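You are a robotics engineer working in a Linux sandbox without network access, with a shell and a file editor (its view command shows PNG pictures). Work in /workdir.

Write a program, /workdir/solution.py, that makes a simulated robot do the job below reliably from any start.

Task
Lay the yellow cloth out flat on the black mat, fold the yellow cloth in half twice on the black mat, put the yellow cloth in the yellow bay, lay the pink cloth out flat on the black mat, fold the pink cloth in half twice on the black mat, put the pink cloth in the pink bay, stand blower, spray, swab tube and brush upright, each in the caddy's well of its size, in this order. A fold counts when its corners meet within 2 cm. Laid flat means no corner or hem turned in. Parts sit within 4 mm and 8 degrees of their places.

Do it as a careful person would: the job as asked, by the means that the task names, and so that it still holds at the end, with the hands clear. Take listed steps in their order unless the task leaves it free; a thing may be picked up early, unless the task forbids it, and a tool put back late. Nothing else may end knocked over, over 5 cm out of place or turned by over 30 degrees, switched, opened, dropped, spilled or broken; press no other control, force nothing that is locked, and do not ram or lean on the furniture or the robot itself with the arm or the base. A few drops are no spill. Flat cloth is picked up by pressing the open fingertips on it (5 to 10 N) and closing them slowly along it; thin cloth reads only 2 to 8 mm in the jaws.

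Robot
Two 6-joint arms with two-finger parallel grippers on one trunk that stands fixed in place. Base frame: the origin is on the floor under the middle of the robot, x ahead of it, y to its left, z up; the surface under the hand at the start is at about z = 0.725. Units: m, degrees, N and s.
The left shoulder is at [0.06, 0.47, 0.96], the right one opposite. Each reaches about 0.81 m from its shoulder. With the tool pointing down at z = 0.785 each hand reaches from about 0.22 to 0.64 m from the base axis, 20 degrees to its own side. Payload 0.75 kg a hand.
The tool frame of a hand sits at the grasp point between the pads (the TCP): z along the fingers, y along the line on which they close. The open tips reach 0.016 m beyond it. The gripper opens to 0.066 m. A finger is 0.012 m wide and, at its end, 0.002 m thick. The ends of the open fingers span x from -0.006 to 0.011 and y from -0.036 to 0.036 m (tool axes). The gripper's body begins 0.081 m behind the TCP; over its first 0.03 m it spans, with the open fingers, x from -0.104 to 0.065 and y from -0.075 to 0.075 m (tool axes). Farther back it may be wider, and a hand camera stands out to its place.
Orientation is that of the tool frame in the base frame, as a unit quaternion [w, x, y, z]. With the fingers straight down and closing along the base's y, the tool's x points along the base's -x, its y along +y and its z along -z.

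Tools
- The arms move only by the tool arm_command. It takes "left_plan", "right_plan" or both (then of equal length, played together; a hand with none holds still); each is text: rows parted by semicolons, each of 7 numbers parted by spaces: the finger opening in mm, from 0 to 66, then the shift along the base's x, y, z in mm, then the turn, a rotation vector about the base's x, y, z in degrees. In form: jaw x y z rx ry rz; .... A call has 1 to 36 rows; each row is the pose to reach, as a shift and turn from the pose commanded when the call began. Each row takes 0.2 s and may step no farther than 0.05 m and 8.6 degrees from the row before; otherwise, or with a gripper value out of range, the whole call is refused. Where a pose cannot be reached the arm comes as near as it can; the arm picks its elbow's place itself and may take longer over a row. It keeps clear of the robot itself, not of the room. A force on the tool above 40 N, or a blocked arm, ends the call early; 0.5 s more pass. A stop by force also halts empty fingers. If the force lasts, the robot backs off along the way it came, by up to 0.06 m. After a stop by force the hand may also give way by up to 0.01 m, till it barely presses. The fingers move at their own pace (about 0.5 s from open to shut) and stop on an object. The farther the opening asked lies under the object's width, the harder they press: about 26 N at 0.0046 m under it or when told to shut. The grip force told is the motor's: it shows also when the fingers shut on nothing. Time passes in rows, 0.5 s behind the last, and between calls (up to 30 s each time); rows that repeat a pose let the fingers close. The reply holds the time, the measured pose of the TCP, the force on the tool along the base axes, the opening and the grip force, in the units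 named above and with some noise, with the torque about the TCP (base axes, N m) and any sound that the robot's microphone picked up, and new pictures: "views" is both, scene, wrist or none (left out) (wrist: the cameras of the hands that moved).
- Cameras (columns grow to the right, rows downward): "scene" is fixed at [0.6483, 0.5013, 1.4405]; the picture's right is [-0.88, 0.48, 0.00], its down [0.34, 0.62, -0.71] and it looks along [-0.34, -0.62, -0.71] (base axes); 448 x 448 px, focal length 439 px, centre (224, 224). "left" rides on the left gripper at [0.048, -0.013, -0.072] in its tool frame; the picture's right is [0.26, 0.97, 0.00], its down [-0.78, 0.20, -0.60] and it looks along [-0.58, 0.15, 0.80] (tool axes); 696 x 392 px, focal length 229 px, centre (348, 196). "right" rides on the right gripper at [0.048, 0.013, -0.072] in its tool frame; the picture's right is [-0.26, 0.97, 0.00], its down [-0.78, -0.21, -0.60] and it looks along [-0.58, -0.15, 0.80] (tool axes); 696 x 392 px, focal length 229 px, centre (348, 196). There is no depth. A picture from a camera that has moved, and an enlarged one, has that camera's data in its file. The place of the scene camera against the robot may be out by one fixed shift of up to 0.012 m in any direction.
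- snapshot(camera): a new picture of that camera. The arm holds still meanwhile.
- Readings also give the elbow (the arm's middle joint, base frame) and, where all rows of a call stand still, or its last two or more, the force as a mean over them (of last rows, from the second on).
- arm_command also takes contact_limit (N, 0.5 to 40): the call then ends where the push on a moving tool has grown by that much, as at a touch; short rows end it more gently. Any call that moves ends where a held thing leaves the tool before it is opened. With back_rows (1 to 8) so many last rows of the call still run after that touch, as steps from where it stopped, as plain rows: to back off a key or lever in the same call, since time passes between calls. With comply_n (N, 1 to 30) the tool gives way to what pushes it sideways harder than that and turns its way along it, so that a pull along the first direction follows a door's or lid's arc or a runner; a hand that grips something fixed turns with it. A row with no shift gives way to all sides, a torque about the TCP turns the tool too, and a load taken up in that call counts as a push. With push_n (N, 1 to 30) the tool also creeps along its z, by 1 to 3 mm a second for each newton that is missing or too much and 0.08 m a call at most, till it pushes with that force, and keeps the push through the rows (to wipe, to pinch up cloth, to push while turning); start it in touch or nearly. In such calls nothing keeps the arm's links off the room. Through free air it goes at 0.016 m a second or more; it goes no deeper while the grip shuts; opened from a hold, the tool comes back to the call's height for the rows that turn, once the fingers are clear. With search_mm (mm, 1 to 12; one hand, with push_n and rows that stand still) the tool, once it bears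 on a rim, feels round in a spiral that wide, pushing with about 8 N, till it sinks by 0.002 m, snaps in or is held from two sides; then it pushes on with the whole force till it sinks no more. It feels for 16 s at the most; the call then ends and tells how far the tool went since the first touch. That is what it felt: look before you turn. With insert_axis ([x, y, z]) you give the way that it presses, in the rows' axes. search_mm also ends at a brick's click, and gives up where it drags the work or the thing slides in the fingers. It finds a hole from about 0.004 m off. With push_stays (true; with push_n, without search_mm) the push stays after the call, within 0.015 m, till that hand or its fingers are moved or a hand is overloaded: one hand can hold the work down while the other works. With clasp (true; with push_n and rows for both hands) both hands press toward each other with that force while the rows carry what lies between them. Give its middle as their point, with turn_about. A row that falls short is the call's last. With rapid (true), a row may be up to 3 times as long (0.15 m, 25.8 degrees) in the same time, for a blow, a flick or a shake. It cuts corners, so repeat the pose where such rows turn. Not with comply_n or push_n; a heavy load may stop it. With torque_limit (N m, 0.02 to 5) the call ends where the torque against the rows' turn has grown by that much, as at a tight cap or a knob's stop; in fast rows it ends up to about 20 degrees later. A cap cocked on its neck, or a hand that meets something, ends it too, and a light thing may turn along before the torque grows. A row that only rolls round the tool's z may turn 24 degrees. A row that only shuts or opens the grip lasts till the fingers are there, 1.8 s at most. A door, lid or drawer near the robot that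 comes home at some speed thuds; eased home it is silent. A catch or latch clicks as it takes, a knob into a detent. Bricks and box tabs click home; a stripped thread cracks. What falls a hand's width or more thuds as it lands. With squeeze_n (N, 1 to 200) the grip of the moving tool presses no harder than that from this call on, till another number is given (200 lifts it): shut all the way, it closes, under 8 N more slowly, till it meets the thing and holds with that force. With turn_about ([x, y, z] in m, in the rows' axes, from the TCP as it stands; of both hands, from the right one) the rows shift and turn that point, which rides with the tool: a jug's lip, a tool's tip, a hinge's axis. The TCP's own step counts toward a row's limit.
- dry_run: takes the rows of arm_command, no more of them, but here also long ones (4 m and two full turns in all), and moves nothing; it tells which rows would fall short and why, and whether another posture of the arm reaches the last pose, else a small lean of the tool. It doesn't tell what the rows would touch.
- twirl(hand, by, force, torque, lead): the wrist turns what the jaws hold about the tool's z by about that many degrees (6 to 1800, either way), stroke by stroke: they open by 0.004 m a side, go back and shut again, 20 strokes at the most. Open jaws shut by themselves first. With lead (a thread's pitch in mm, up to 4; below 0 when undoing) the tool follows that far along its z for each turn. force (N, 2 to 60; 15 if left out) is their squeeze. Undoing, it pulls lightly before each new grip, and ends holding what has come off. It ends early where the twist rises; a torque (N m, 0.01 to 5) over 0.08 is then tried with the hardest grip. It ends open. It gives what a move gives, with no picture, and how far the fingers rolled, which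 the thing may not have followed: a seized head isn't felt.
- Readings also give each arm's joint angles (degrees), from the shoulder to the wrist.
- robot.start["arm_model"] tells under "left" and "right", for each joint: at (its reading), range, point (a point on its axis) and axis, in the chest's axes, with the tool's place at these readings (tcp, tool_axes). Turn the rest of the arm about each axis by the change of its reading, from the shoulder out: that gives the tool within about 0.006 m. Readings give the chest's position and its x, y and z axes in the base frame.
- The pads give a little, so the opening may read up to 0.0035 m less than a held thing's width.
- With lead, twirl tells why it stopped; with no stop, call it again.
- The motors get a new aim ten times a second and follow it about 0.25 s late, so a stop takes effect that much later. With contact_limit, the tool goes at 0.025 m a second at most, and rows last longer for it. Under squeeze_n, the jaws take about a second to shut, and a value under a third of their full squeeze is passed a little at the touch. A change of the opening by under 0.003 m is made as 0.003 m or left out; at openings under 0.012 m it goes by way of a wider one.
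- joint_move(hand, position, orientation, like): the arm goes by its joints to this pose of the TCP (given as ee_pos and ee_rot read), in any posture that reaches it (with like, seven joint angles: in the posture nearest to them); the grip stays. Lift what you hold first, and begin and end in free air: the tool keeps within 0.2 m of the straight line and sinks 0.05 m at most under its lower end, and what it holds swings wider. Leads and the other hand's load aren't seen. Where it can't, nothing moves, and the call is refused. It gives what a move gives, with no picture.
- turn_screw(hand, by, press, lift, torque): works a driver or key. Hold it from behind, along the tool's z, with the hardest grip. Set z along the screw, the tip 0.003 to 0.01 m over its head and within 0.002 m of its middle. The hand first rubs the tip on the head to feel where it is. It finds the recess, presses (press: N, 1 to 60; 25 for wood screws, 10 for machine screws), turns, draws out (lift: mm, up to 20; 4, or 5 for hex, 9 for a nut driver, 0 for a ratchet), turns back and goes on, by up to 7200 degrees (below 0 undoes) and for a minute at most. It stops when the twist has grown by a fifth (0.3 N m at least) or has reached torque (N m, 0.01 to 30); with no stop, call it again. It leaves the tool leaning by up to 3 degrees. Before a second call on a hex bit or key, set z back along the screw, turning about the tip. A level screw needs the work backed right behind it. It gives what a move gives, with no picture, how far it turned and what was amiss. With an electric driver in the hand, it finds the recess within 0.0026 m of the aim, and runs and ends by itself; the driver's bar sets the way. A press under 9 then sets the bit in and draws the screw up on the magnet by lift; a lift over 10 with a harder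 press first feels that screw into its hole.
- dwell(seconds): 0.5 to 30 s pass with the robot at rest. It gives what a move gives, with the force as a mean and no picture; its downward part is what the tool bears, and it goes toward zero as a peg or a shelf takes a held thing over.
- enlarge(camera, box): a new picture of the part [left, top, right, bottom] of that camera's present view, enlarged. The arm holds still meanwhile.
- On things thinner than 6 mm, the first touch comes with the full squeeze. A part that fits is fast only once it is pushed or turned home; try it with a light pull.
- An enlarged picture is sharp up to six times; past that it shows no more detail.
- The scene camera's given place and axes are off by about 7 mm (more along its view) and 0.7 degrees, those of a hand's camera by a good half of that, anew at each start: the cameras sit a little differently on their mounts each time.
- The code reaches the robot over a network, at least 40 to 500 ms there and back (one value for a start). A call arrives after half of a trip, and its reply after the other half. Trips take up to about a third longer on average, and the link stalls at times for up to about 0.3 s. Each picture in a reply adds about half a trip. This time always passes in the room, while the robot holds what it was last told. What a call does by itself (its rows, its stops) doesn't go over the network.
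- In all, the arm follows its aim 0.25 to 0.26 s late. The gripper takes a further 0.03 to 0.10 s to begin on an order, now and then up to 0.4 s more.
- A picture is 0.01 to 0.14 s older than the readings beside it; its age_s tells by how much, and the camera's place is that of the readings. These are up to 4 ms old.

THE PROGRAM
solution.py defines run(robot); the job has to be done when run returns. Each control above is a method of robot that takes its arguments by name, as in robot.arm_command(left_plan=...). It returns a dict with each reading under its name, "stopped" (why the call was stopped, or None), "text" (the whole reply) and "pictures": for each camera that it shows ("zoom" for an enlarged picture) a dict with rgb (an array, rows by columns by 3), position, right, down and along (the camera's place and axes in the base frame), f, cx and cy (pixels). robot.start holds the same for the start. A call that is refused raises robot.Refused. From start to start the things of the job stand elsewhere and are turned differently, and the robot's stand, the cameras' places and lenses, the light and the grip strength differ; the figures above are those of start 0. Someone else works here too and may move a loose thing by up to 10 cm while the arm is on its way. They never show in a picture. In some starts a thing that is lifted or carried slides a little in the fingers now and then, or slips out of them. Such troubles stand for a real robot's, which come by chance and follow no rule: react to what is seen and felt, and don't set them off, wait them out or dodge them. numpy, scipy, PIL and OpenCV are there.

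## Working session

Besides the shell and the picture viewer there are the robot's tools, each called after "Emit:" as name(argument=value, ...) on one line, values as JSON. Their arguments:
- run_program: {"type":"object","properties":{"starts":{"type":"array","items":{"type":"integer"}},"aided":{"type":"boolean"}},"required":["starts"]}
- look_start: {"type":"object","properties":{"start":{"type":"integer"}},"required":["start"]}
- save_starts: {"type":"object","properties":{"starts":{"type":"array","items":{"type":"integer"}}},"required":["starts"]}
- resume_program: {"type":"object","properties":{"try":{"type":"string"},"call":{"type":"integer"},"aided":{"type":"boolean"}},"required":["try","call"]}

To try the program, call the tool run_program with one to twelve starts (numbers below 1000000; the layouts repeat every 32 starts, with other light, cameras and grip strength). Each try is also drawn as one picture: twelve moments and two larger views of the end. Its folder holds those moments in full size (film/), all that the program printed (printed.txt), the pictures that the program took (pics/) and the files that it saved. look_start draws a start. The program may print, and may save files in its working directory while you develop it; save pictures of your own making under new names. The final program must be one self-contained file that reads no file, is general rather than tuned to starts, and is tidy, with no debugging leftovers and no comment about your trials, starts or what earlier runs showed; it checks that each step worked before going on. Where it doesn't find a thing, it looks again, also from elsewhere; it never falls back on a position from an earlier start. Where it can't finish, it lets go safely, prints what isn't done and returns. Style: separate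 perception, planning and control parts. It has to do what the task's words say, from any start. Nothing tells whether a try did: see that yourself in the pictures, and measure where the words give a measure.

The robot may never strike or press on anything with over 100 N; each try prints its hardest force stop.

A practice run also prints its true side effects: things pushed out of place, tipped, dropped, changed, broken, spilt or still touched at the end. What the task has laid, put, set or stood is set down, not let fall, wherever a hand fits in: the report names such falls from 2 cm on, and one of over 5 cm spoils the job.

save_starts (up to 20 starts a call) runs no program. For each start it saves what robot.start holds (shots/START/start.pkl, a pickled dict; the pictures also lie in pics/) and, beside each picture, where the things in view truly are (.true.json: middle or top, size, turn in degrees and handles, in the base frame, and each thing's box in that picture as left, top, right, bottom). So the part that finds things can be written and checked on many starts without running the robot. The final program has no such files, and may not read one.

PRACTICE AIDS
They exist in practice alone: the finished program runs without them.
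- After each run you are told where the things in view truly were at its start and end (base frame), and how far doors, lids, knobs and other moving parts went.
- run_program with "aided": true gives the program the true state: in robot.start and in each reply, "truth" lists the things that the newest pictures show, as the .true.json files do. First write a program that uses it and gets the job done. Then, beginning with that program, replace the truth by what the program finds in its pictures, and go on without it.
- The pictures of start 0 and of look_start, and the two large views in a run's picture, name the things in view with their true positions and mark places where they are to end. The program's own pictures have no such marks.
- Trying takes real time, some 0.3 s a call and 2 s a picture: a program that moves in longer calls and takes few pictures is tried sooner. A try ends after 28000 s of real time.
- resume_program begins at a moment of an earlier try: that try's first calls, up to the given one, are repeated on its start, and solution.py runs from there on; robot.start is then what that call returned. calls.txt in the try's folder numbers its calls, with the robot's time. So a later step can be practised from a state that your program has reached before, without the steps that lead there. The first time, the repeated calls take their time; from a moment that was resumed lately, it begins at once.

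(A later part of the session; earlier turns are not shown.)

View /workdir/view/a.png

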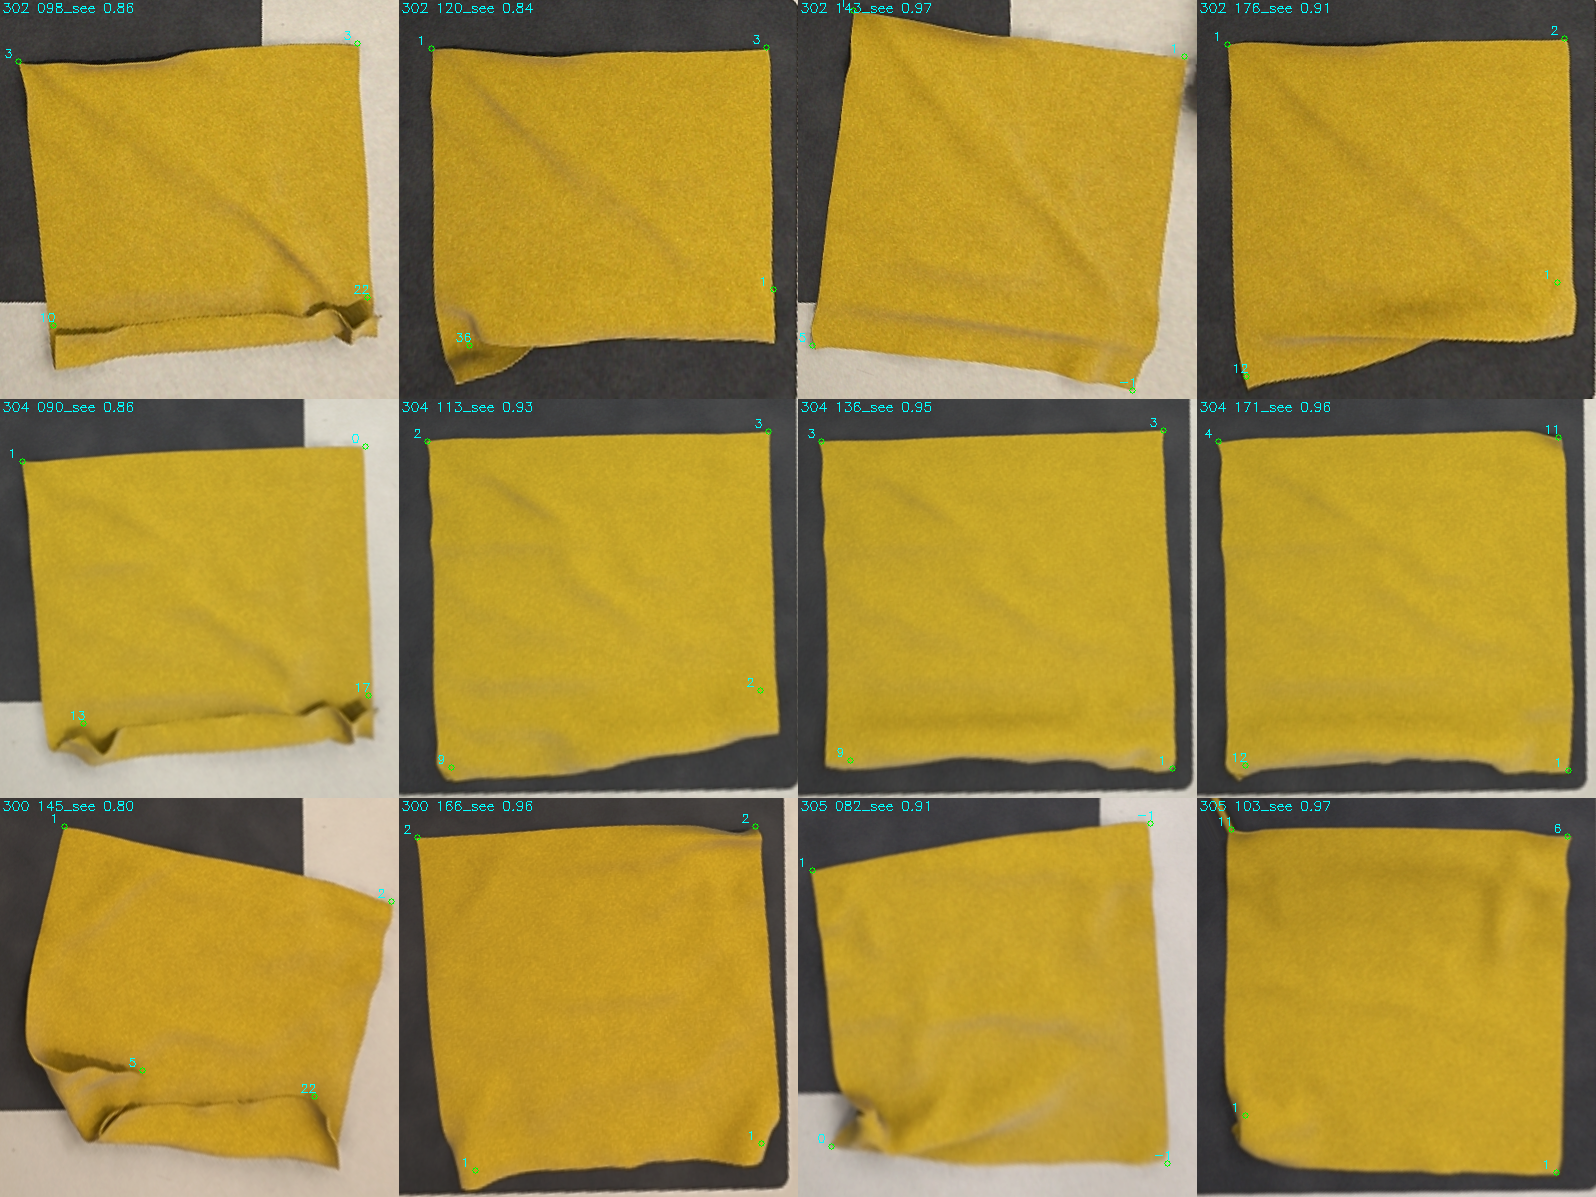

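```bash
cd /workdir && wc -l src/*.py dev/*.py && cat src/a_geometry.py
```

```text
   179 src/a_geometry.py
   261 src/b_perception.py
   153 src/b_perception2.py
    83 src/c_planning.py
   403 src/c_planning2.py
   256 src/d_control.py
    45 src/e_job.py
   238 src/e_job2.py
    80 dev/base.py
    14 dev/build.py
    19 dev/crop.py
    90 dev/dbg.py
    16 dev/fr.py
    22 dev/gfit.py
    37 dev/gfit2.py
     7 dev/lg.py
    11 dev/m.py
     9 dev/mont.py
    21 dev/ov.py
    60 dev/pnp.py
    23 dev/rows.py
    25 dev/runs.py
    16 dev/seq.py
  1710 dev/sol.py
    29 dev/t1.py
    23 dev/t2.py
    11 dev/t3.py
     9 dev/t4.py
    11 dev/t5.py
    20 dev/t6.py
     8 dev/tr.py
    10 dev/x1.py
    32 dev/x10.py
    18 dev/x11.py
    28 dev/x12.py
    20 dev/x13.py
    20 dev/x14.py
    16 dev/x15.py
     5 dev/x16.py
    17 dev/x17.py
    22 dev/x18.py
    19 dev/x19.py
    14 dev/x2.py
    21 dev/x20.py
    27 dev/x21.py
     5 dev/x22.py
    18 dev/x3.py
    18 dev/x4.py
     9 dev/x5.py
    25 dev/x6.py
    10 dev/x7.py
    15 dev/x8.py
    22 dev/x9.py
   266 dev/xlib.py
  4546 total
"""Lays out, folds and stows two cloths, then stands four tools in the caddy's wells.

Parts: geometry and kinematics, perception, planning, control, and the job itself.
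All places are in the base frame (m), corrected by a calibration that the program
makes at the start from the outlines of the mat and the bays.
"""
import itertools
import re
from dataclasses import dataclass, field

import cv2
import numpy as np
from scipy import ndimage
from scipy.optimize import least_squares
from scipy.spatial.transform import Rotation

HANDS = ("left", "right")

# Sizes of the things of the job.
TABLE_Z = 0.725
MAT_Z = 0.727
MAT_SIZE = np.array([0.3085, 0.3285])
CLOTH_Z = 0.729
BAY_Z = 0.7295
BAY_PITCH = 0.168
BAY_FRAME_INSIDE = 0.135
CADDY_BOX = np.array([[-0.17, -0.138], [0.17, 0.086]])
CADDY_TOP = 0.753
CLOTH_SIDE = 0.254

# Sizes of the gripper.
TIP_REACH = 0.016
FULL_OPEN = 66.0


# --------------------------------------------------------------------------------------
# Geometry and kinematics
# --------------------------------------------------------------------------------------
UP = np.array([0.0, 0.0, 1.0])


def norm(v):
    return float(np.linalg.norm(v))


def unit(v):
    v = np.asarray(v, float)
    return v / max(norm(v), 1e-12)


def at_height(xy, z):
    return np.array([xy[0], xy[1], z], float)


def heading(v):
    return float(np.degrees(np.arctan2(v[1], v[0])))


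def direction(degrees):
    return np.array([np.cos(np.radians(degrees)), np.sin(np.radians(degrees))])


def left_of(v):
    return np.array([-v[1], v[0]])


def wrap(degrees, period=360.0):
    return (degrees + period / 2) % period - period / 2


def turn(vector):
    """Rotation matrix of a rotation vector in radians."""
    return cv2.Rodrigues(np.asarray(vector, float))[0]


def turn_vector(matrix):
    return Rotation.from_matrix(matrix).as_rotvec()


def about_z(degrees):
    return turn([0, 0, np.radians(degrees)])


def about_y(degrees):
    return turn([0, np.radians(degrees), 0])


def tool_axes(yaw, lean=0.0, lean_toward=None):
    """Fingers down, the camera looking toward heading `yaw`, the fingers closing across
    it; the tips then lean by `lean` degrees toward that heading or another one."""
    toward = yaw if lean_toward is None else lean_toward
    return about_z(toward) @ about_y(-lean) @ about_z(yaw - toward) @ about_y(180)


@dataclass
class Pose:
    p: np.ndarray
    R: np.ndarray

    def __matmul__(self, other):
        return Pose(self.p + self.R @ other.p, self.R @ other.R)

    def inverse(self):
        return Pose(-self.R.T @ self.p, self.R.T)

    def apply(self, points):
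        return np.asarray(points) @ self.R.T + self.p

    def shifted(self, shift):
        return Pose(self.p + shift, self.R)

    def toward(self, other, share):
        spin = turn_vector(other.R @ self.R.T)
        return Pose(self.p + share * (other.p - self.p), turn(share * spin) @ self.R)

    def angle_to(self, other):
        return float(np.degrees(norm(turn_vector(other.R @ self.R.T))))

    @property
    def tip(self):
        return self.p + TIP_REACH * self.R[:, 2]


def tip_pose(tip, axes):
    """The tool pose that puts the fingertips at `tip`."""
    return Pose(np.asarray(tip, float) - TIP_REACH * axes[:, 2], axes)


def flat_pose(x, y, yaw):
    """A frame that lies in the table's plane (yaw in radians)."""
    return Pose(np.array([x, y, 0.0]), turn([0, 0, yaw]))


class Kinematics:
    """One arm: a base turn, a shoulder and an elbow in one plane, and a spherical wrist."""

    MOVING = [0, 1, 3, 4, 5, 6]

    def __init__(self, model, chest):
        at = np.radians(model["at"])[self.MOVING]
        points = np.array(model["point"])[self.MOVING] + chest
        self.limits = np.radians(model["range"])[self.MOVING]
        self.shoulder, elbow, wrist = points[1], points[2], points[4]
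        self.upper, self.fore = norm(elbow - self.shoulder), norm(wrist - elbow)
        self.hand = norm(np.array(model["tcp"]) + chest - wrist)
        self.bend = np.arccos(unit(elbow - self.shoulder)[2]) - at[1]
        self.sense = np.sign(model["axis"][0][2])

    def forward(self, q):
        base = turn([0, 0, self.sense * q[0]])
        fore = base @ turn([0, q[1] + q[2], 0])
        axes = fore @ turn([0, 0, self.sense * q[3]]) @ turn([0, q[4], 0]) @ turn([0, 0, self.sense * q[5]])
        upper = base @ [np.sin(q[1] + self.bend), 0, np.cos(q[1] + self.bend)]
        return Pose(self.shoulder + self.upper * upper + self.fore * fore[:, 2] + self.hand * axes[:, 2], axes)

    def inverse(self, pose):
        """Joint angles with the elbow up and the wrist bent down, and the length that the arm has to spare."""
        reach = pose.p - self.hand * pose.R[:, 2] - self.shoulder
        span, swing = norm(reach), np.arctan2(reach[1], reach[0])
        inner = np.arccos(np.clip((self.upper ** 2 + span ** 2 - self.fore ** 2) / (2 * self.upper * span), -1, 1))
        outer = np.arccos(np.clip((self.fore ** 2 + span ** 2 - self.upper ** 2) / (2 * self.fore * span), -1, 1))
        slope = np.arccos(reach[2] / span)
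        wrist = (turn([0, 0, swing]) @ turn([0, slope + outer, 0])).T @ pose.R
        roll = np.arctan2(wrist[1, 2], wrist[0, 2])
        pitch = np.arccos(np.clip(wrist[2, 2], -1, 1))
        spin = np.arctan2(wrist[2, 1], -wrist[2, 0])
        shoulder = slope - inner - self.bend
        q = np.array([self.sense * swing, shoulder, slope + outer - shoulder, self.sense * roll, pitch, self.sense * spin])
        lowest = min(slope, self.limits[1, 1] + self.bend)
        elbow = self.upper * np.array([np.sin(lowest), np.cos(lowest)])
        return q, self.fore - norm(np.array([np.hypot(*reach[:2]), reach[2]]) - elbow)

    def reaches(self, pose, spare=0.012):
        """Whether the pose is in reach, away from the joints' ends, the trunk and a straight wrist."""
        q, left_over = self.inverse(pose)
        margin = np.radians([5, 0, 5, 45, 5, 12])
        inside = np.all(q >= self.limits[:, 0] + margin) and np.all(q <= self.limits[:, 1] - margin)
        off_trunk = norm((pose.p - self.hand * pose.R[:, 2])[:2]) > 0.235
        return bool(left_over >= spare and inside and off_trunk and q[4] > np.radians(12))
```

```bash
cd /workdir && cat src/b_perception.py src/b_perception2.py
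```

```text
# --------------------------------------------------------------------------------------
# Perception: cameras and calibration
# --------------------------------------------------------------------------------------
class Calibration:
    """What is amiss in the readings: for each arm its joints' zeros, its stand and its
    camera's mount; for the scene camera its mount; and the places of mat and caddy."""

    SPREAD = {"joints": np.radians([1.5, 1, 1, 3, 2, 2]), "stand": [0.002] * 3,
              "mount": [0.005] * 3 + [0.007] * 3, "scene": [0.012] * 3 + [0.015] * 3, "place": [0.2, 0.2, 0.5]}

    def __init__(self, kinematics, start):
        self.kinematics = kinematics
        self.in_tool = {hand: read_pose(start, hand).inverse() @ camera_pose(start["pictures"][hand]) for hand in HANDS}
        self.values = {(hand, part): np.zeros(len(self.SPREAD[part]))
                       for hand in HANDS for part in ("joints", "stand", "mount")}
        self.values["scene", "scene"] = np.zeros(6)

    def correction(self, hand, q):
        """The motion that takes a pose as read at these joint angles to the true one."""
        arm = self.kinematics[hand]
        true = arm.forward(q + self.values[hand, "joints"]).shifted(self.values[hand, "stand"])
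        return true @ arm.forward(q).inverse()

    def as_read(self, hand, pose):
        """The pose that the arm reads when its tool is truly at `pose`."""
        q, _ = self.kinematics[hand].inverse(pose.shifted(-self.values[hand, "stand"]))
        return self.correction(hand, q - self.values[hand, "joints"]).inverse() @ pose

    def mount(self, camera):
        error = self.values[camera, "scene" if camera == "scene" else "mount"]
        return Pose(error[:3], turn(error[3:]))

    def camera_in_tool(self, hand):
        return self.in_tool[hand] @ self.mount(hand)

    def place(self, thing):
        return flat_pose(*self.values[thing, "place"])


class View:
    """A picture with its camera's calibrated pose (x right, y down, z along the view)."""

    def __init__(self, picture, camera, calibration, reading):
        self.rgb, self.camera, self.calibration = picture["rgb"], camera, calibration
        self.f, self.centre = picture["f"], np.array([picture["cx"], picture["cy"]]) - 0.5
        self.as_read = camera_pose(picture)
        if camera != "scene":
            self.joints, self.opening = joint_angles(reading, camera), reading[camera + "_width"]
        self.update()

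    def update(self):
        self.pose = self.as_read @ self.calibration.mount(self.camera)
        if self.camera != "scene":
            self.pose = self.calibration.correction(self.camera, self.joints) @ self.pose

    def project(self, points, pose=None):
        """Pixels and depths of points."""
        pose = pose or self.pose
        local = (np.asarray(points) - pose.p) @ pose.R
        return self.centre + self.f * local[..., :2] / np.maximum(local[..., 2:], 1e-3), local[..., 2]

    def rays(self, pixels):
        flat = (np.asarray(pixels, float) - self.centre) / self.f
        return np.concatenate([flat, np.ones_like(flat[..., :1])], axis=-1) @ self.pose.R.T

    def on_level(self, pixels, z):
        rays = self.rays(pixels)
        return self.pose.p + rays * (z - self.pose.p[2]) / np.minimum(rays[..., 2:], -1e-3)

    def free(self, margin=4):
        """Mask of the pixels that the hand's own fingers do not cover."""
        covered = np.zeros(self.rgb.shape[:2], np.uint8)
        if self.camera != "scene":
            camera = self.calibration.camera_in_tool(self.camera)
            for side in (-1, 1):
                for section in zip(FINGER_SECTIONS, FINGER_SECTIONS[1:]):
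                    corners = np.array([(x, side * (self.opening / 2 + y), z) for z, xs, ys in section
                                        for x in xs for y in ys])
                    shares = np.linspace(0, 1, 9)[:, None, None, None]
                    pixels, depth = self.project((corners[:, None] * shares + corners * (1 - shares)).reshape(-1, 3), camera)
                    if (depth > 0.004).any():
                        cv2.fillConvexPoly(covered, cv2.convexHull(pixels[depth > 0.004].astype(np.int32)), 1)
            covered = cv2.dilate(covered, cv2.getStructuringElement(cv2.MORPH_ELLIPSE, (2 * margin + 1,) * 2))
        return covered == 0


# Cross-sections of a finger: z, the span in x and the span outward from its pad (tool axes).
FINGER_SECTIONS = [(0.0165, (-0.0065, 0.0065), (0.0, 0.003)), (-0.042, (-0.020, 0.019), (0.0, 0.022)),
                   (-0.048, (-0.03, 0.026), (0.0, 0.024)), (-0.060, (-0.04, 0.033), (0.0, 0.024)),
                   (-0.081, (-0.06, 0.033), (0.0, 0.024))]


def joint_angles(reading, hand):
    return np.radians(reading[hand + "_joint angles"])[Kinematics.MOVING]


def camera_pose(picture):
    axes = np.stack([picture["right"], picture["down"], picture["along"]], axis=1)
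    return Pose(np.array(picture["position"], float), Rotation.from_matrix(axes).as_matrix())


def read_pose(reading, hand):
    w, x, y, z = reading[hand + "_ee_rot"]
    return Pose(np.array(reading[hand + "_ee_pos"], float), Rotation.from_quat([x, y, z, w]).as_matrix())


@dataclass
class Grid:
    """A plan of part of the table: rows run along the base's x, columns along its y."""

    low: np.ndarray
    high: np.ndarray
    step: float

    @property
    def shape(self):
        return tuple(np.ceil((np.asarray(self.high) - self.low) / self.step).astype(int))

    def places(self, cells):
        return self.low + np.asarray(cells, float) * self.step

    def cells(self, places):
        return (np.asarray(places)[..., :2] - self.low) / self.step

    def points(self, z):
        flat = self.places(np.moveaxis(np.indices(self.shape), 0, -1))
        return np.concatenate([flat, np.broadcast_to(z, self.shape)[..., None]], axis=-1)

    def sample(self, view, image, z, usable=None):
        """An image of the view as it would look from above, and where it is known."""
        pixels, depth = view.project(self.points(z))
        pixels = pixels.astype(np.float32)
        usable = view.free() if usable is None else usable
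        known = cv2.remap(usable.astype(np.uint8), pixels, None, cv2.INTER_NEAREST) > 0
        return cv2.remap(image, pixels, None, cv2.INTER_LINEAR, borderMode=cv2.BORDER_REPLICATE), known & (depth > 0.02)


def colour_strength(rgb, colour):
    """How strongly each pixel shows a colour: about 0 on grey, 0.3 and more on the colour."""
    r, g, b = np.moveaxis(cv2.GaussianBlur(rgb.astype(np.float32), (0, 0), 0.7), -1, 0)
    excess = {"yellow": np.minimum(g - b - 0.25 * r, 3 * (g - 0.55 * r)) * 0.7,
              "pink": np.minimum(r - g - 0.08 * r, 4 * (b - g) + 0.35 * r)}[colour]
    return excess / (np.maximum(np.maximum(r, g), b) + 15)


def brightness(rgb):
    return np.log(cv2.GaussianBlur(rgb.astype(np.float32).mean(axis=2), (0, 0), 0.7) + 10)


@dataclass
class Outline:
    """Points along straight edges of a thing, in its own frame, with the direction in
    which the named channel of the picture rises across them."""

    thing: str
    channel: str
    points: np.ndarray
    outward: np.ndarray


def square_outline(thing, channel, centre, size, z, count):
    points, outward = [], []
    for axis, side in itertools.product((0, 1), (-1, 1)):
        normal, along = np.eye(3)[axis] * side, np.eye(3)[1 - axis]
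        steps = np.linspace(-1, 1, count)[:, None] * (size[1 - axis] / 2 - 0.014)
        points.append(at_height(centre, z) + normal * size[axis] / 2 + steps * along)
        outward.append(np.tile(normal, (count, 1)))
    return Outline(thing, channel, np.concatenate(points), np.concatenate(outward))


BAY_CENTRES = {"yellow": np.array([-BAY_PITCH / 2, 0.0]), "pink": np.array([BAY_PITCH / 2, 0.0])}
OUTLINES = [square_outline("mat", "bright", (0, 0), MAT_SIZE, MAT_Z, 30)] + [
    square_outline("caddy", colour, centre, [BAY_FRAME_INSIDE] * 2, BAY_Z, 10) for colour, centre in BAY_CENTRES.items()]


def channel_of(rgb, name):
    return brightness(rgb) * 0.5 if name == "bright" else colour_strength(rgb, name)


def search_place(view, thing):
    """Rough place (x, y, yaw) of the mat or the caddy in one view, and the contrast of
    its outline there, by trying all places and turns."""
    grid = Grid(np.array([0.05, -0.9]), np.array([0.95, 0.5]), 0.005)
    outlines = [outline for outline in OUTLINES if outline.thing == thing]
    plans = []
    for outline in outlines:
        plan, known = grid.sample(view, channel_of(view.rgb, outline.channel), outline.points[0, 2], view.free(20))
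        plans.append(np.where(known, cv2.GaussianBlur(plan, (0, 0), 0.8), np.nan))
    best, pad = (0.0, None), 60
    plans = [np.pad(plan, pad, constant_values=np.nan) for plan in plans]
    rows, columns = grid.shape
    for yaw in np.radians(np.arange(-90, 90, 5) if thing == "mat" else np.arange(-180, 180, 5)):
        frame, total, count = flat_pose(0, 0, yaw), np.zeros(grid.shape, np.float32), 0
        for outline, plan in zip(outlines, plans):
            for point, outward in zip(outline.points[1::3], outline.outward[1::3]):
                outer, inner = (pad + np.round(frame.apply(point + outward * gap)[:2] / grid.step).astype(int)
                                for gap in (0.008, -0.016))
                rise = (plan[outer[0]:outer[0] + rows, outer[1]:outer[1] + columns]
                        - plan[inner[0]:inner[0] + rows, inner[1]:inner[1] + columns])
                total += np.clip(np.nan_to_num(rise), -0.3, 0.3)
                count += 1
        cell = np.unravel_index(total.argmax(), total.shape)
        if total[cell] / count > best[0]:
            best = (float(total[cell] / count), np.array([*grid.places(cell), yaw]))
    return best


def match_edges(view, outline, reach):
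    """Seeks each point's edge within `reach` pixels. Gives points, pixels and normals."""
    frame = view.calibration.place(outline.thing)
    pixels, depth = view.project(frame.apply(outline.points))
    along = view.project(frame.apply(outline.points + 1e-3 * np.cross(UP, outline.outward)))[0] - pixels
    across = view.project(frame.apply(outline.points + 1e-3 * outline.outward))[0] - pixels
    normals = along[:, ::-1] * [1, -1] / (np.linalg.norm(along, axis=1, keepdims=True) + 1e-9)
    normals *= np.sign((normals * across).sum(axis=1, keepdims=True))
    steps = np.arange(-reach - 2, reach + 2.01, 0.5)
    lines = np.moveaxis((pixels[:, None] + normals[:, None] * steps[:, None])[..., ::-1], -1, 0)
    usable = ndimage.map_coordinates(view.free(max(4, int(reach))).astype(np.uint8), lines, order=0) > 0
    values = ndimage.map_coordinates(channel_of(view.rgb, outline.channel), lines, order=1, mode="nearest")
    linear = np.exp(2 * values) if outline.channel == "bright" else values
    clear = usable[:, 4:] & usable[:, :-4]
    rise, strength = (np.where(clear, v[:, 4:] - v[:, :-4], 0.0) for v in (linear, values))
    peak, row = np.clip(rise.argmax(axis=1), 1, rise.shape[1] - 2), np.arange(len(rise))
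    before, top, after = (rise[row, peak + k] for k in (-1, 0, 1))
    good = (depth > 0.03) & (strength[row, peak] > 0.1) & (before > 0) & (after > 0) & (top >= np.maximum(before, after))
    offset = steps[2:-2][peak] + 0.25 * (before - after) / np.minimum(before - 2 * top + after, -1e-9)
    return outline.points[good], (pixels + normals * offset[:, None])[good], normals[good]


def fit_outlines(calibration, views, unknowns, reaches, outlines=OUTLINES):
    """Adjusts the named values so that the outlines fall on their edges in the views.
    Gives the number of edge points that then fit within a pixel."""
    outlines = [outline for outline in outlines if (outline.thing, "place") in calibration.values]
    spread = np.concatenate([calibration.SPREAD[part] for _, part in unknowns])
    expected = np.concatenate([calibration.values[key] * (key[1] == "place") for key in unknowns])
    ends = np.cumsum([len(calibration.values[key]) for key in unknowns])[:-1]

    def misses(scaled, matches):
        calibration.values.update(zip(unknowns, np.split(expected + scaled * spread, ends)))
        for view in views:
            view.update()
        frames = {outline.thing: calibration.place(outline.thing) for outline in outlines}
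        return np.concatenate([((view.project(frames[thing].apply(points))[0] - pixels) * normals).sum(axis=1)
                               for view, thing, points, pixels, normals in matches])

    scaled = (np.concatenate([calibration.values[key] for key in unknowns]) - expected) / spread
    for reach in reaches:
        for view in views:
            view.update()
        matches = [(view, outline.thing, *match_edges(view, outline, reach)) for view in views for outline in outlines]
        scale = max(reach / 5, 0.4)
        for _ in range(3):
            miss = misses(scaled, matches)
            weight = 1 / np.sqrt(1 + (miss / scale) ** 2) / max(scale, 1.0)
            slope = np.stack([(misses(scaled + 1e-4 * step, matches) - miss) / 1e-4 for step in np.eye(len(scaled))], axis=1)
            slope *= weight[:, None]
            scaled = scaled - np.linalg.solve(slope.T @ slope + np.eye(len(scaled)), slope.T @ (miss * weight) + scaled)
        miss = misses(scaled, matches)
    return int((np.abs(miss) < 1.0).sum())


# --------------------------------------------------------------------------------------
# Perception: the cloths
# --------------------------------------------------------------------------------------
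@dataclass
class Corner:
    """A convex point of a silhouette, with the directions in which its two edges leave it."""

    point: np.ndarray
    ahead: np.ndarray
    behind: np.ndarray
    crookedness: float
    index: int

    @property
    def inward(self):
        return unit(self.ahead + self.behind)

    @property
    def angle(self):
        return float(np.degrees(np.arccos(np.clip(self.ahead @ self.behind, -1, 1))))


def fit_line(points):
    """Middle, direction (from the first point to the last) and scatter of points on a line."""
    middle = points.mean(axis=0)
    _, spread, axes = np.linalg.svd(points - middle, full_matrices=False)
    return middle, axes[0] * np.sign(axes[0] @ (points[-1] - points[0])), spread[1] / np.sqrt(len(points))


def crossing(a, along_a, b, along_b):
    return a + along_a * np.linalg.lstsq(np.stack([along_a, -along_b], axis=1), b - a, rcond=None)[0][0]


class Silhouette:
    """The shape of a cloth seen from above. Its rim runs anticlockwise, a point each mm."""

    def __init__(self, grid, mask, known):
        self.grid, self.mask = grid, mask
        cells = max(cv2.findContours(mask.astype(np.uint8), cv2.RETR_EXTERNAL, cv2.CHAIN_APPROX_NONE)[0], key=len)[:, 0, ::-1]
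        unknown = cv2.dilate(np.pad(~known, 1, constant_values=True).astype(np.uint8), np.ones((7, 7), np.uint8))[1:-1, 1:-1]
        self.hidden = float(unknown[cells[:, 0], cells[:, 1]].sum() * grid.step)
        rim = ndimage.gaussian_filter1d(grid.places(cells), 1.5, axis=0, mode="wrap")
        if np.sum(rim[:, 0] * np.roll(rim[:, 1], -1) - rim[:, 1] * np.roll(rim[:, 0], -1)) < 0:
            rim = rim[::-1]
        run = np.concatenate([[0], np.cumsum(np.linalg.norm(np.diff(rim, axis=0), axis=1))])
        self.rim = np.stack([np.interp(np.arange(0, run[-1], 0.001), run, rim[:, k]) for k in (0, 1)], axis=1)
        self.area = float(mask.sum() * grid.step ** 2)
        self.centre = grid.places(np.argwhere(mask).mean(axis=0))
        self.corners = self.find_corners()

    def stretch(self, first, last):
        """The rim's points from one index to another, in that order."""
        return self.rim[np.arange(first, last, 1 if last > first else -1) % len(self.rim)]

    def find_corners(self, arm=22):
        ahead, behind = np.roll(self.rim, -arm, axis=0) - self.rim, self.rim - np.roll(self.rim, arm, axis=0)
        bend = np.arctan2(behind[:, 0] * ahead[:, 1] - behind[:, 1] * ahead[:, 0], (behind * ahead).sum(axis=1))
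        peaks = (bend == ndimage.maximum_filter1d(bend, 2 * arm + 1, mode="wrap")) & (bend > np.radians(24))
        corners = []
        for index in np.flatnonzero(peaks):
            (a, ahead, off_a), (b, behind, off_b) = (fit_line(self.stretch(index + 5 * way, index + 40 * way)) for way in (1, -1))
            point = crossing(a, ahead, b, behind)
            blunt = norm(point - self.rim[index])
            corners.append(Corner(point if blunt < 0.005 else self.rim[index], ahead, behind,
                                  max(off_a, off_b, 0.2 * blunt), int(index)))
        return corners

    def inward(self, index, arm=25):
        """The direction into the cloth at a point of the rim."""
        return left_of(unit(self.rim[(index + arm) % len(self.rim)] - self.rim[index - arm]))

    def covers(self, places):
        cells = np.moveaxis(self.grid.cells(places), -1, 0)
        return ndimage.map_coordinates(self.mask.astype(np.uint8), cells.reshape(2, -1), order=0).reshape(cells.shape[1:]) > 0

    def section(self, place, along, reach):
        """From where to where the cloth lies on a line through `place`, within `reach` of it."""
        steps = np.arange(-reach, reach, 0.001)
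        runs, count = ndimage.label(self.covers(place + steps[:, None] * along))
        if not count:
            return 0.0, 0.0
        run = steps[runs == runs[np.where(runs > 0, np.abs(steps), np.inf).argmin()]]
        return float(run[0]), float(run[-1])

    def extent(self, along):
        return float((self.rim @ along).min()), float((self.rim @ along).max())


def over_caddy(caddy, places, margin):
    """Whether places lie within a margin round the caddy, whose frame is given."""
    local = (np.asarray(places)[..., :2] - caddy.p[:2]) @ caddy.R[:2, :2]
    return np.all((local > CADDY_BOX[0] - margin) & (local < CADDY_BOX[1] + margin), axis=-1)


def largest_patch(mask):
    mask = ndimage.binary_fill_holes(cv2.morphologyEx(mask.astype(np.uint8), cv2.MORPH_OPEN, np.ones((3, 3), np.uint8)))
    patches, count = ndimage.label(mask)
    return patches == 1 + np.bincount(patches.ravel(), minlength=2)[1:].argmax()


def cloth_silhouette(view, colour, grid, z=CLOTH_Z, barred=False):
    """The largest patch of the colour outside the barred cells, or None."""
    strength, known = grid.sample(view, colour_strength(view.rgb, colour), z)
    allowed = known & ~np.asarray(barred)
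    core = largest_patch((strength > 0.12) & allowed)
    if core.sum() * grid.step ** 2 < 0.003:
        return None
    distance = ndimage.distance_transform_edt(~core) * grid.step
    around = np.median(np.clip(strength[(distance > 0.005) & (distance < 0.015)], -0.12, 0.05))
    mask = (strength > (np.median(strength[core]) + around) / 2) & allowed & (distance < 0.02)
    return Silhouette(grid, largest_patch(mask), known)


class Quad:
    """The four straight sides that fit a silhouette best. The corners run near right, far
    right, far left, near left; side k leads from corner k to the next."""

    def __init__(self, shape):
        self.shape = shape
        box = cv2.boxPoints(cv2.minAreaRect((1000 * shape.rim).astype(np.float32))).astype(float) / 1000
        box = box[np.argsort([wrap(heading(corner - box.mean(axis=0))) for corner in box])]
        sides = [self.fit_side(start, end) for start, end in zip(box, np.roll(box, -1, axis=0))]
        self.corners = np.array([crossing(*sides[k - 1], *sides[k]) for k in range(4)])
        self.centre = self.corners.mean(axis=0)
        self.sides = np.roll(self.corners, -1, axis=0) - self.corners
        self.lengths = np.linalg.norm(self.sides, axis=1)
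        depth = np.min([(shape.rim - corner) @ left_of(unit(side)) for corner, side in zip(self.corners, self.sides)], axis=0)
        self.dent, self.bulge = float(depth.max()), float(-depth.min())
        self.blunt = float(np.linalg.norm(shape.rim - self.corners[:, None], axis=2).min(axis=1).max())
        self.skew = abs(norm(self.corners[2] - self.corners[0]) - norm(self.corners[3] - self.corners[1]))

    def fit_side(self, start, end):
        along = unit(end - start)
        run, depth = (self.shape.rim - start) @ along, (self.shape.rim - start) @ left_of(along)
        near = (run > 0.015) & (run < norm(end - start) - 0.015) & (depth < 0.035)
        if near.sum() < 10:
            return start, along
        line = np.array([0.0, np.median(depth[near])])
        for _ in range(8):
            line = np.polyfit(run[near], depth[near], 1, w=1 / np.hypot(0.002, depth[near] - np.polyval(line, run[near])))
        return start + line[1] * left_of(along), unit(along + line[0] * left_of(along))

    def middle_of(self, side):
        return self.corners[side] + self.sides[side] / 2

    def inward(self, side):
        return left_of(unit(self.sides[side]))

    def margin_on(self, frame, size):
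        """How far the cloth keeps inside a rectangle of that size round a frame."""
        return float((size / 2 - np.abs((self.shape.rim - frame.p[:2]) @ frame.R[:2, :2])).min())
```

```bash
cd /workdir && cat src/c_planning.py
```

```text
# --------------------------------------------------------------------------------------
# Planning: poses from which to look
# --------------------------------------------------------------------------------------
REST = {"left": Pose(np.array([0.37, 0.49, 1.04]), tool_axes(0)), "right": Pose(np.array([0.37, -0.53, 1.04]), tool_axes(0))}


def radial(arm, place):
    """Heading from the arm's shoulder to a place."""
    return heading(np.asarray(place)[:2] - arm.shoulder[:2])


def within_reach(arm, pose):
    """The pose, drawn toward the shoulder as far as it takes to reach it."""
    for _ in range(40):
        if arm.inverse(pose)[1] >= 0.015:
            break
        pose = pose.shifted(at_height(-0.01 * direction(radial(arm, pose.p)), 0.0))
    return pose


def joint_path(arm, start, end, count=8):
    """Poses on the way on which the joints turn evenly, never lower than its ends."""
    start, end = within_reach(arm, start), within_reach(arm, end)
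    first, last = arm.inverse(start)[0], arm.inverse(end)[0]
    poses = [arm.forward(first + share * (last - first)) for share in np.linspace(0, 1, count)]
    return [pose.shifted(max(0.0, min(start.tip[2], end.tip[2]) - pose.tip[2]) * UP) for pose in poses]


# The hand as balls (x, y, z in the tool frame, radius).
HAND_BALLS = np.array([(0, 0, -0.01, 0.03), (0, -0.025, -0.055, 0.03), (0, 0.025, -0.055, 0.03), (0, -0.05, -0.1, 0.035),
                       (0, 0.05, -0.1, 0.035), (-0.075, 0, -0.105, 0.038), (-0.03, 0, -0.11, 0.04), (0.04, 0, -0.09, 0.03),
                       (0, 0, -0.15, 0.045), (0, 0, -0.21, 0.045)])


def hands_gap(one, other):
    """The least distance between two hands at these poses."""
    apart = np.linalg.norm(one.apply(HAND_BALLS[:, :3])[:, None] - other.apply(HAND_BALLS[:, :3]), axis=2)
    return float((apart - HAND_BALLS[:, 3] - HAND_BALLS[:, 3:]).min())


def room_to_turn(poses):
    """Shifts that take two hands so far apart that each can turn freely."""
    across = at_height(poses["left"].p - poses["right"].p, 0.0)
    shift = max(0.0, 0.34 - norm(across)) / 2 * unit(across)
    return {"left": shift, "right": -shift}


def calibration_poses(arm, target):
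    """Poses that show the target with the arm's joints at well varied angles."""
    outward = radial(arm, target)
    table = [(0, 5, 0, 0.32), (40, 22, 90, 0.30), (-10, 25, 40, 0.20), (-50, 25, -30, 0.27), (-35, 25, -90, 0.31),
             (5, 22, -100, 0.21), (50, 12, -160, 0.27), (15, 28, 0, 0.33), (-30, 10, 150, 0.24)]
    poses = []
    for yaw, lean, toward, distance in table:
        axes = tool_axes(outward + yaw, lean, outward + toward)
        poses.append(within_reach(arm, Pose(at_height(target, TABLE_Z) - distance * axes[:, 2], axes)))
    return poses


def viewing_pose(arm, sample, points, heights=(0.48, 0.42, 0.36, 0.30)):
    """The pose whose camera sees most of the points past the open fingers, and most
    squarely from above. `sample` is any view of that camera with open fingers."""
    free, camera = sample.free(8), sample.calibration.camera_in_tool(sample.camera)
    free[:6] = free[-6:] = free[:, :6] = free[:, -6:] = False
    middle, size = points.mean(axis=0), np.array(free.shape[::-1]) - 1
    outward, found = radial(arm, middle), []
    sights = [np.append((np.array([column, row]) - sample.centre) / sample.f, 1.0)
              for column in (250, 300, 350, 400, 450) for row in (60, 90, 120, 160)]
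    for yaw, lean in itertools.product(range(-60, 61, 20), range(-10, 41, 10)):
        axes = tool_axes(outward + yaw, lean, outward)
        for sight, height in itertools.product(sights, heights):
            ray = unit(axes @ camera.R @ sight)
            if ray[2] < -0.6:
                eye = Pose(middle + ray * height / ray[2], axes @ camera.R)
                columns, rows = np.clip(sample.project(points, eye)[0], 0, size).astype(int).T
                merit = 4 * free[rows, columns].mean() - np.arccos(-ray[2]) - 0.001 * abs(yaw) - 0.2 * height
                found.append((merit, eye))
    for _, eye in sorted(found, key=lambda entry: -entry[0]):
        if arm.reaches(eye @ camera.inverse()):
            return eye @ camera.inverse()
    raise Unfinished("no pose was found from which to look")
```

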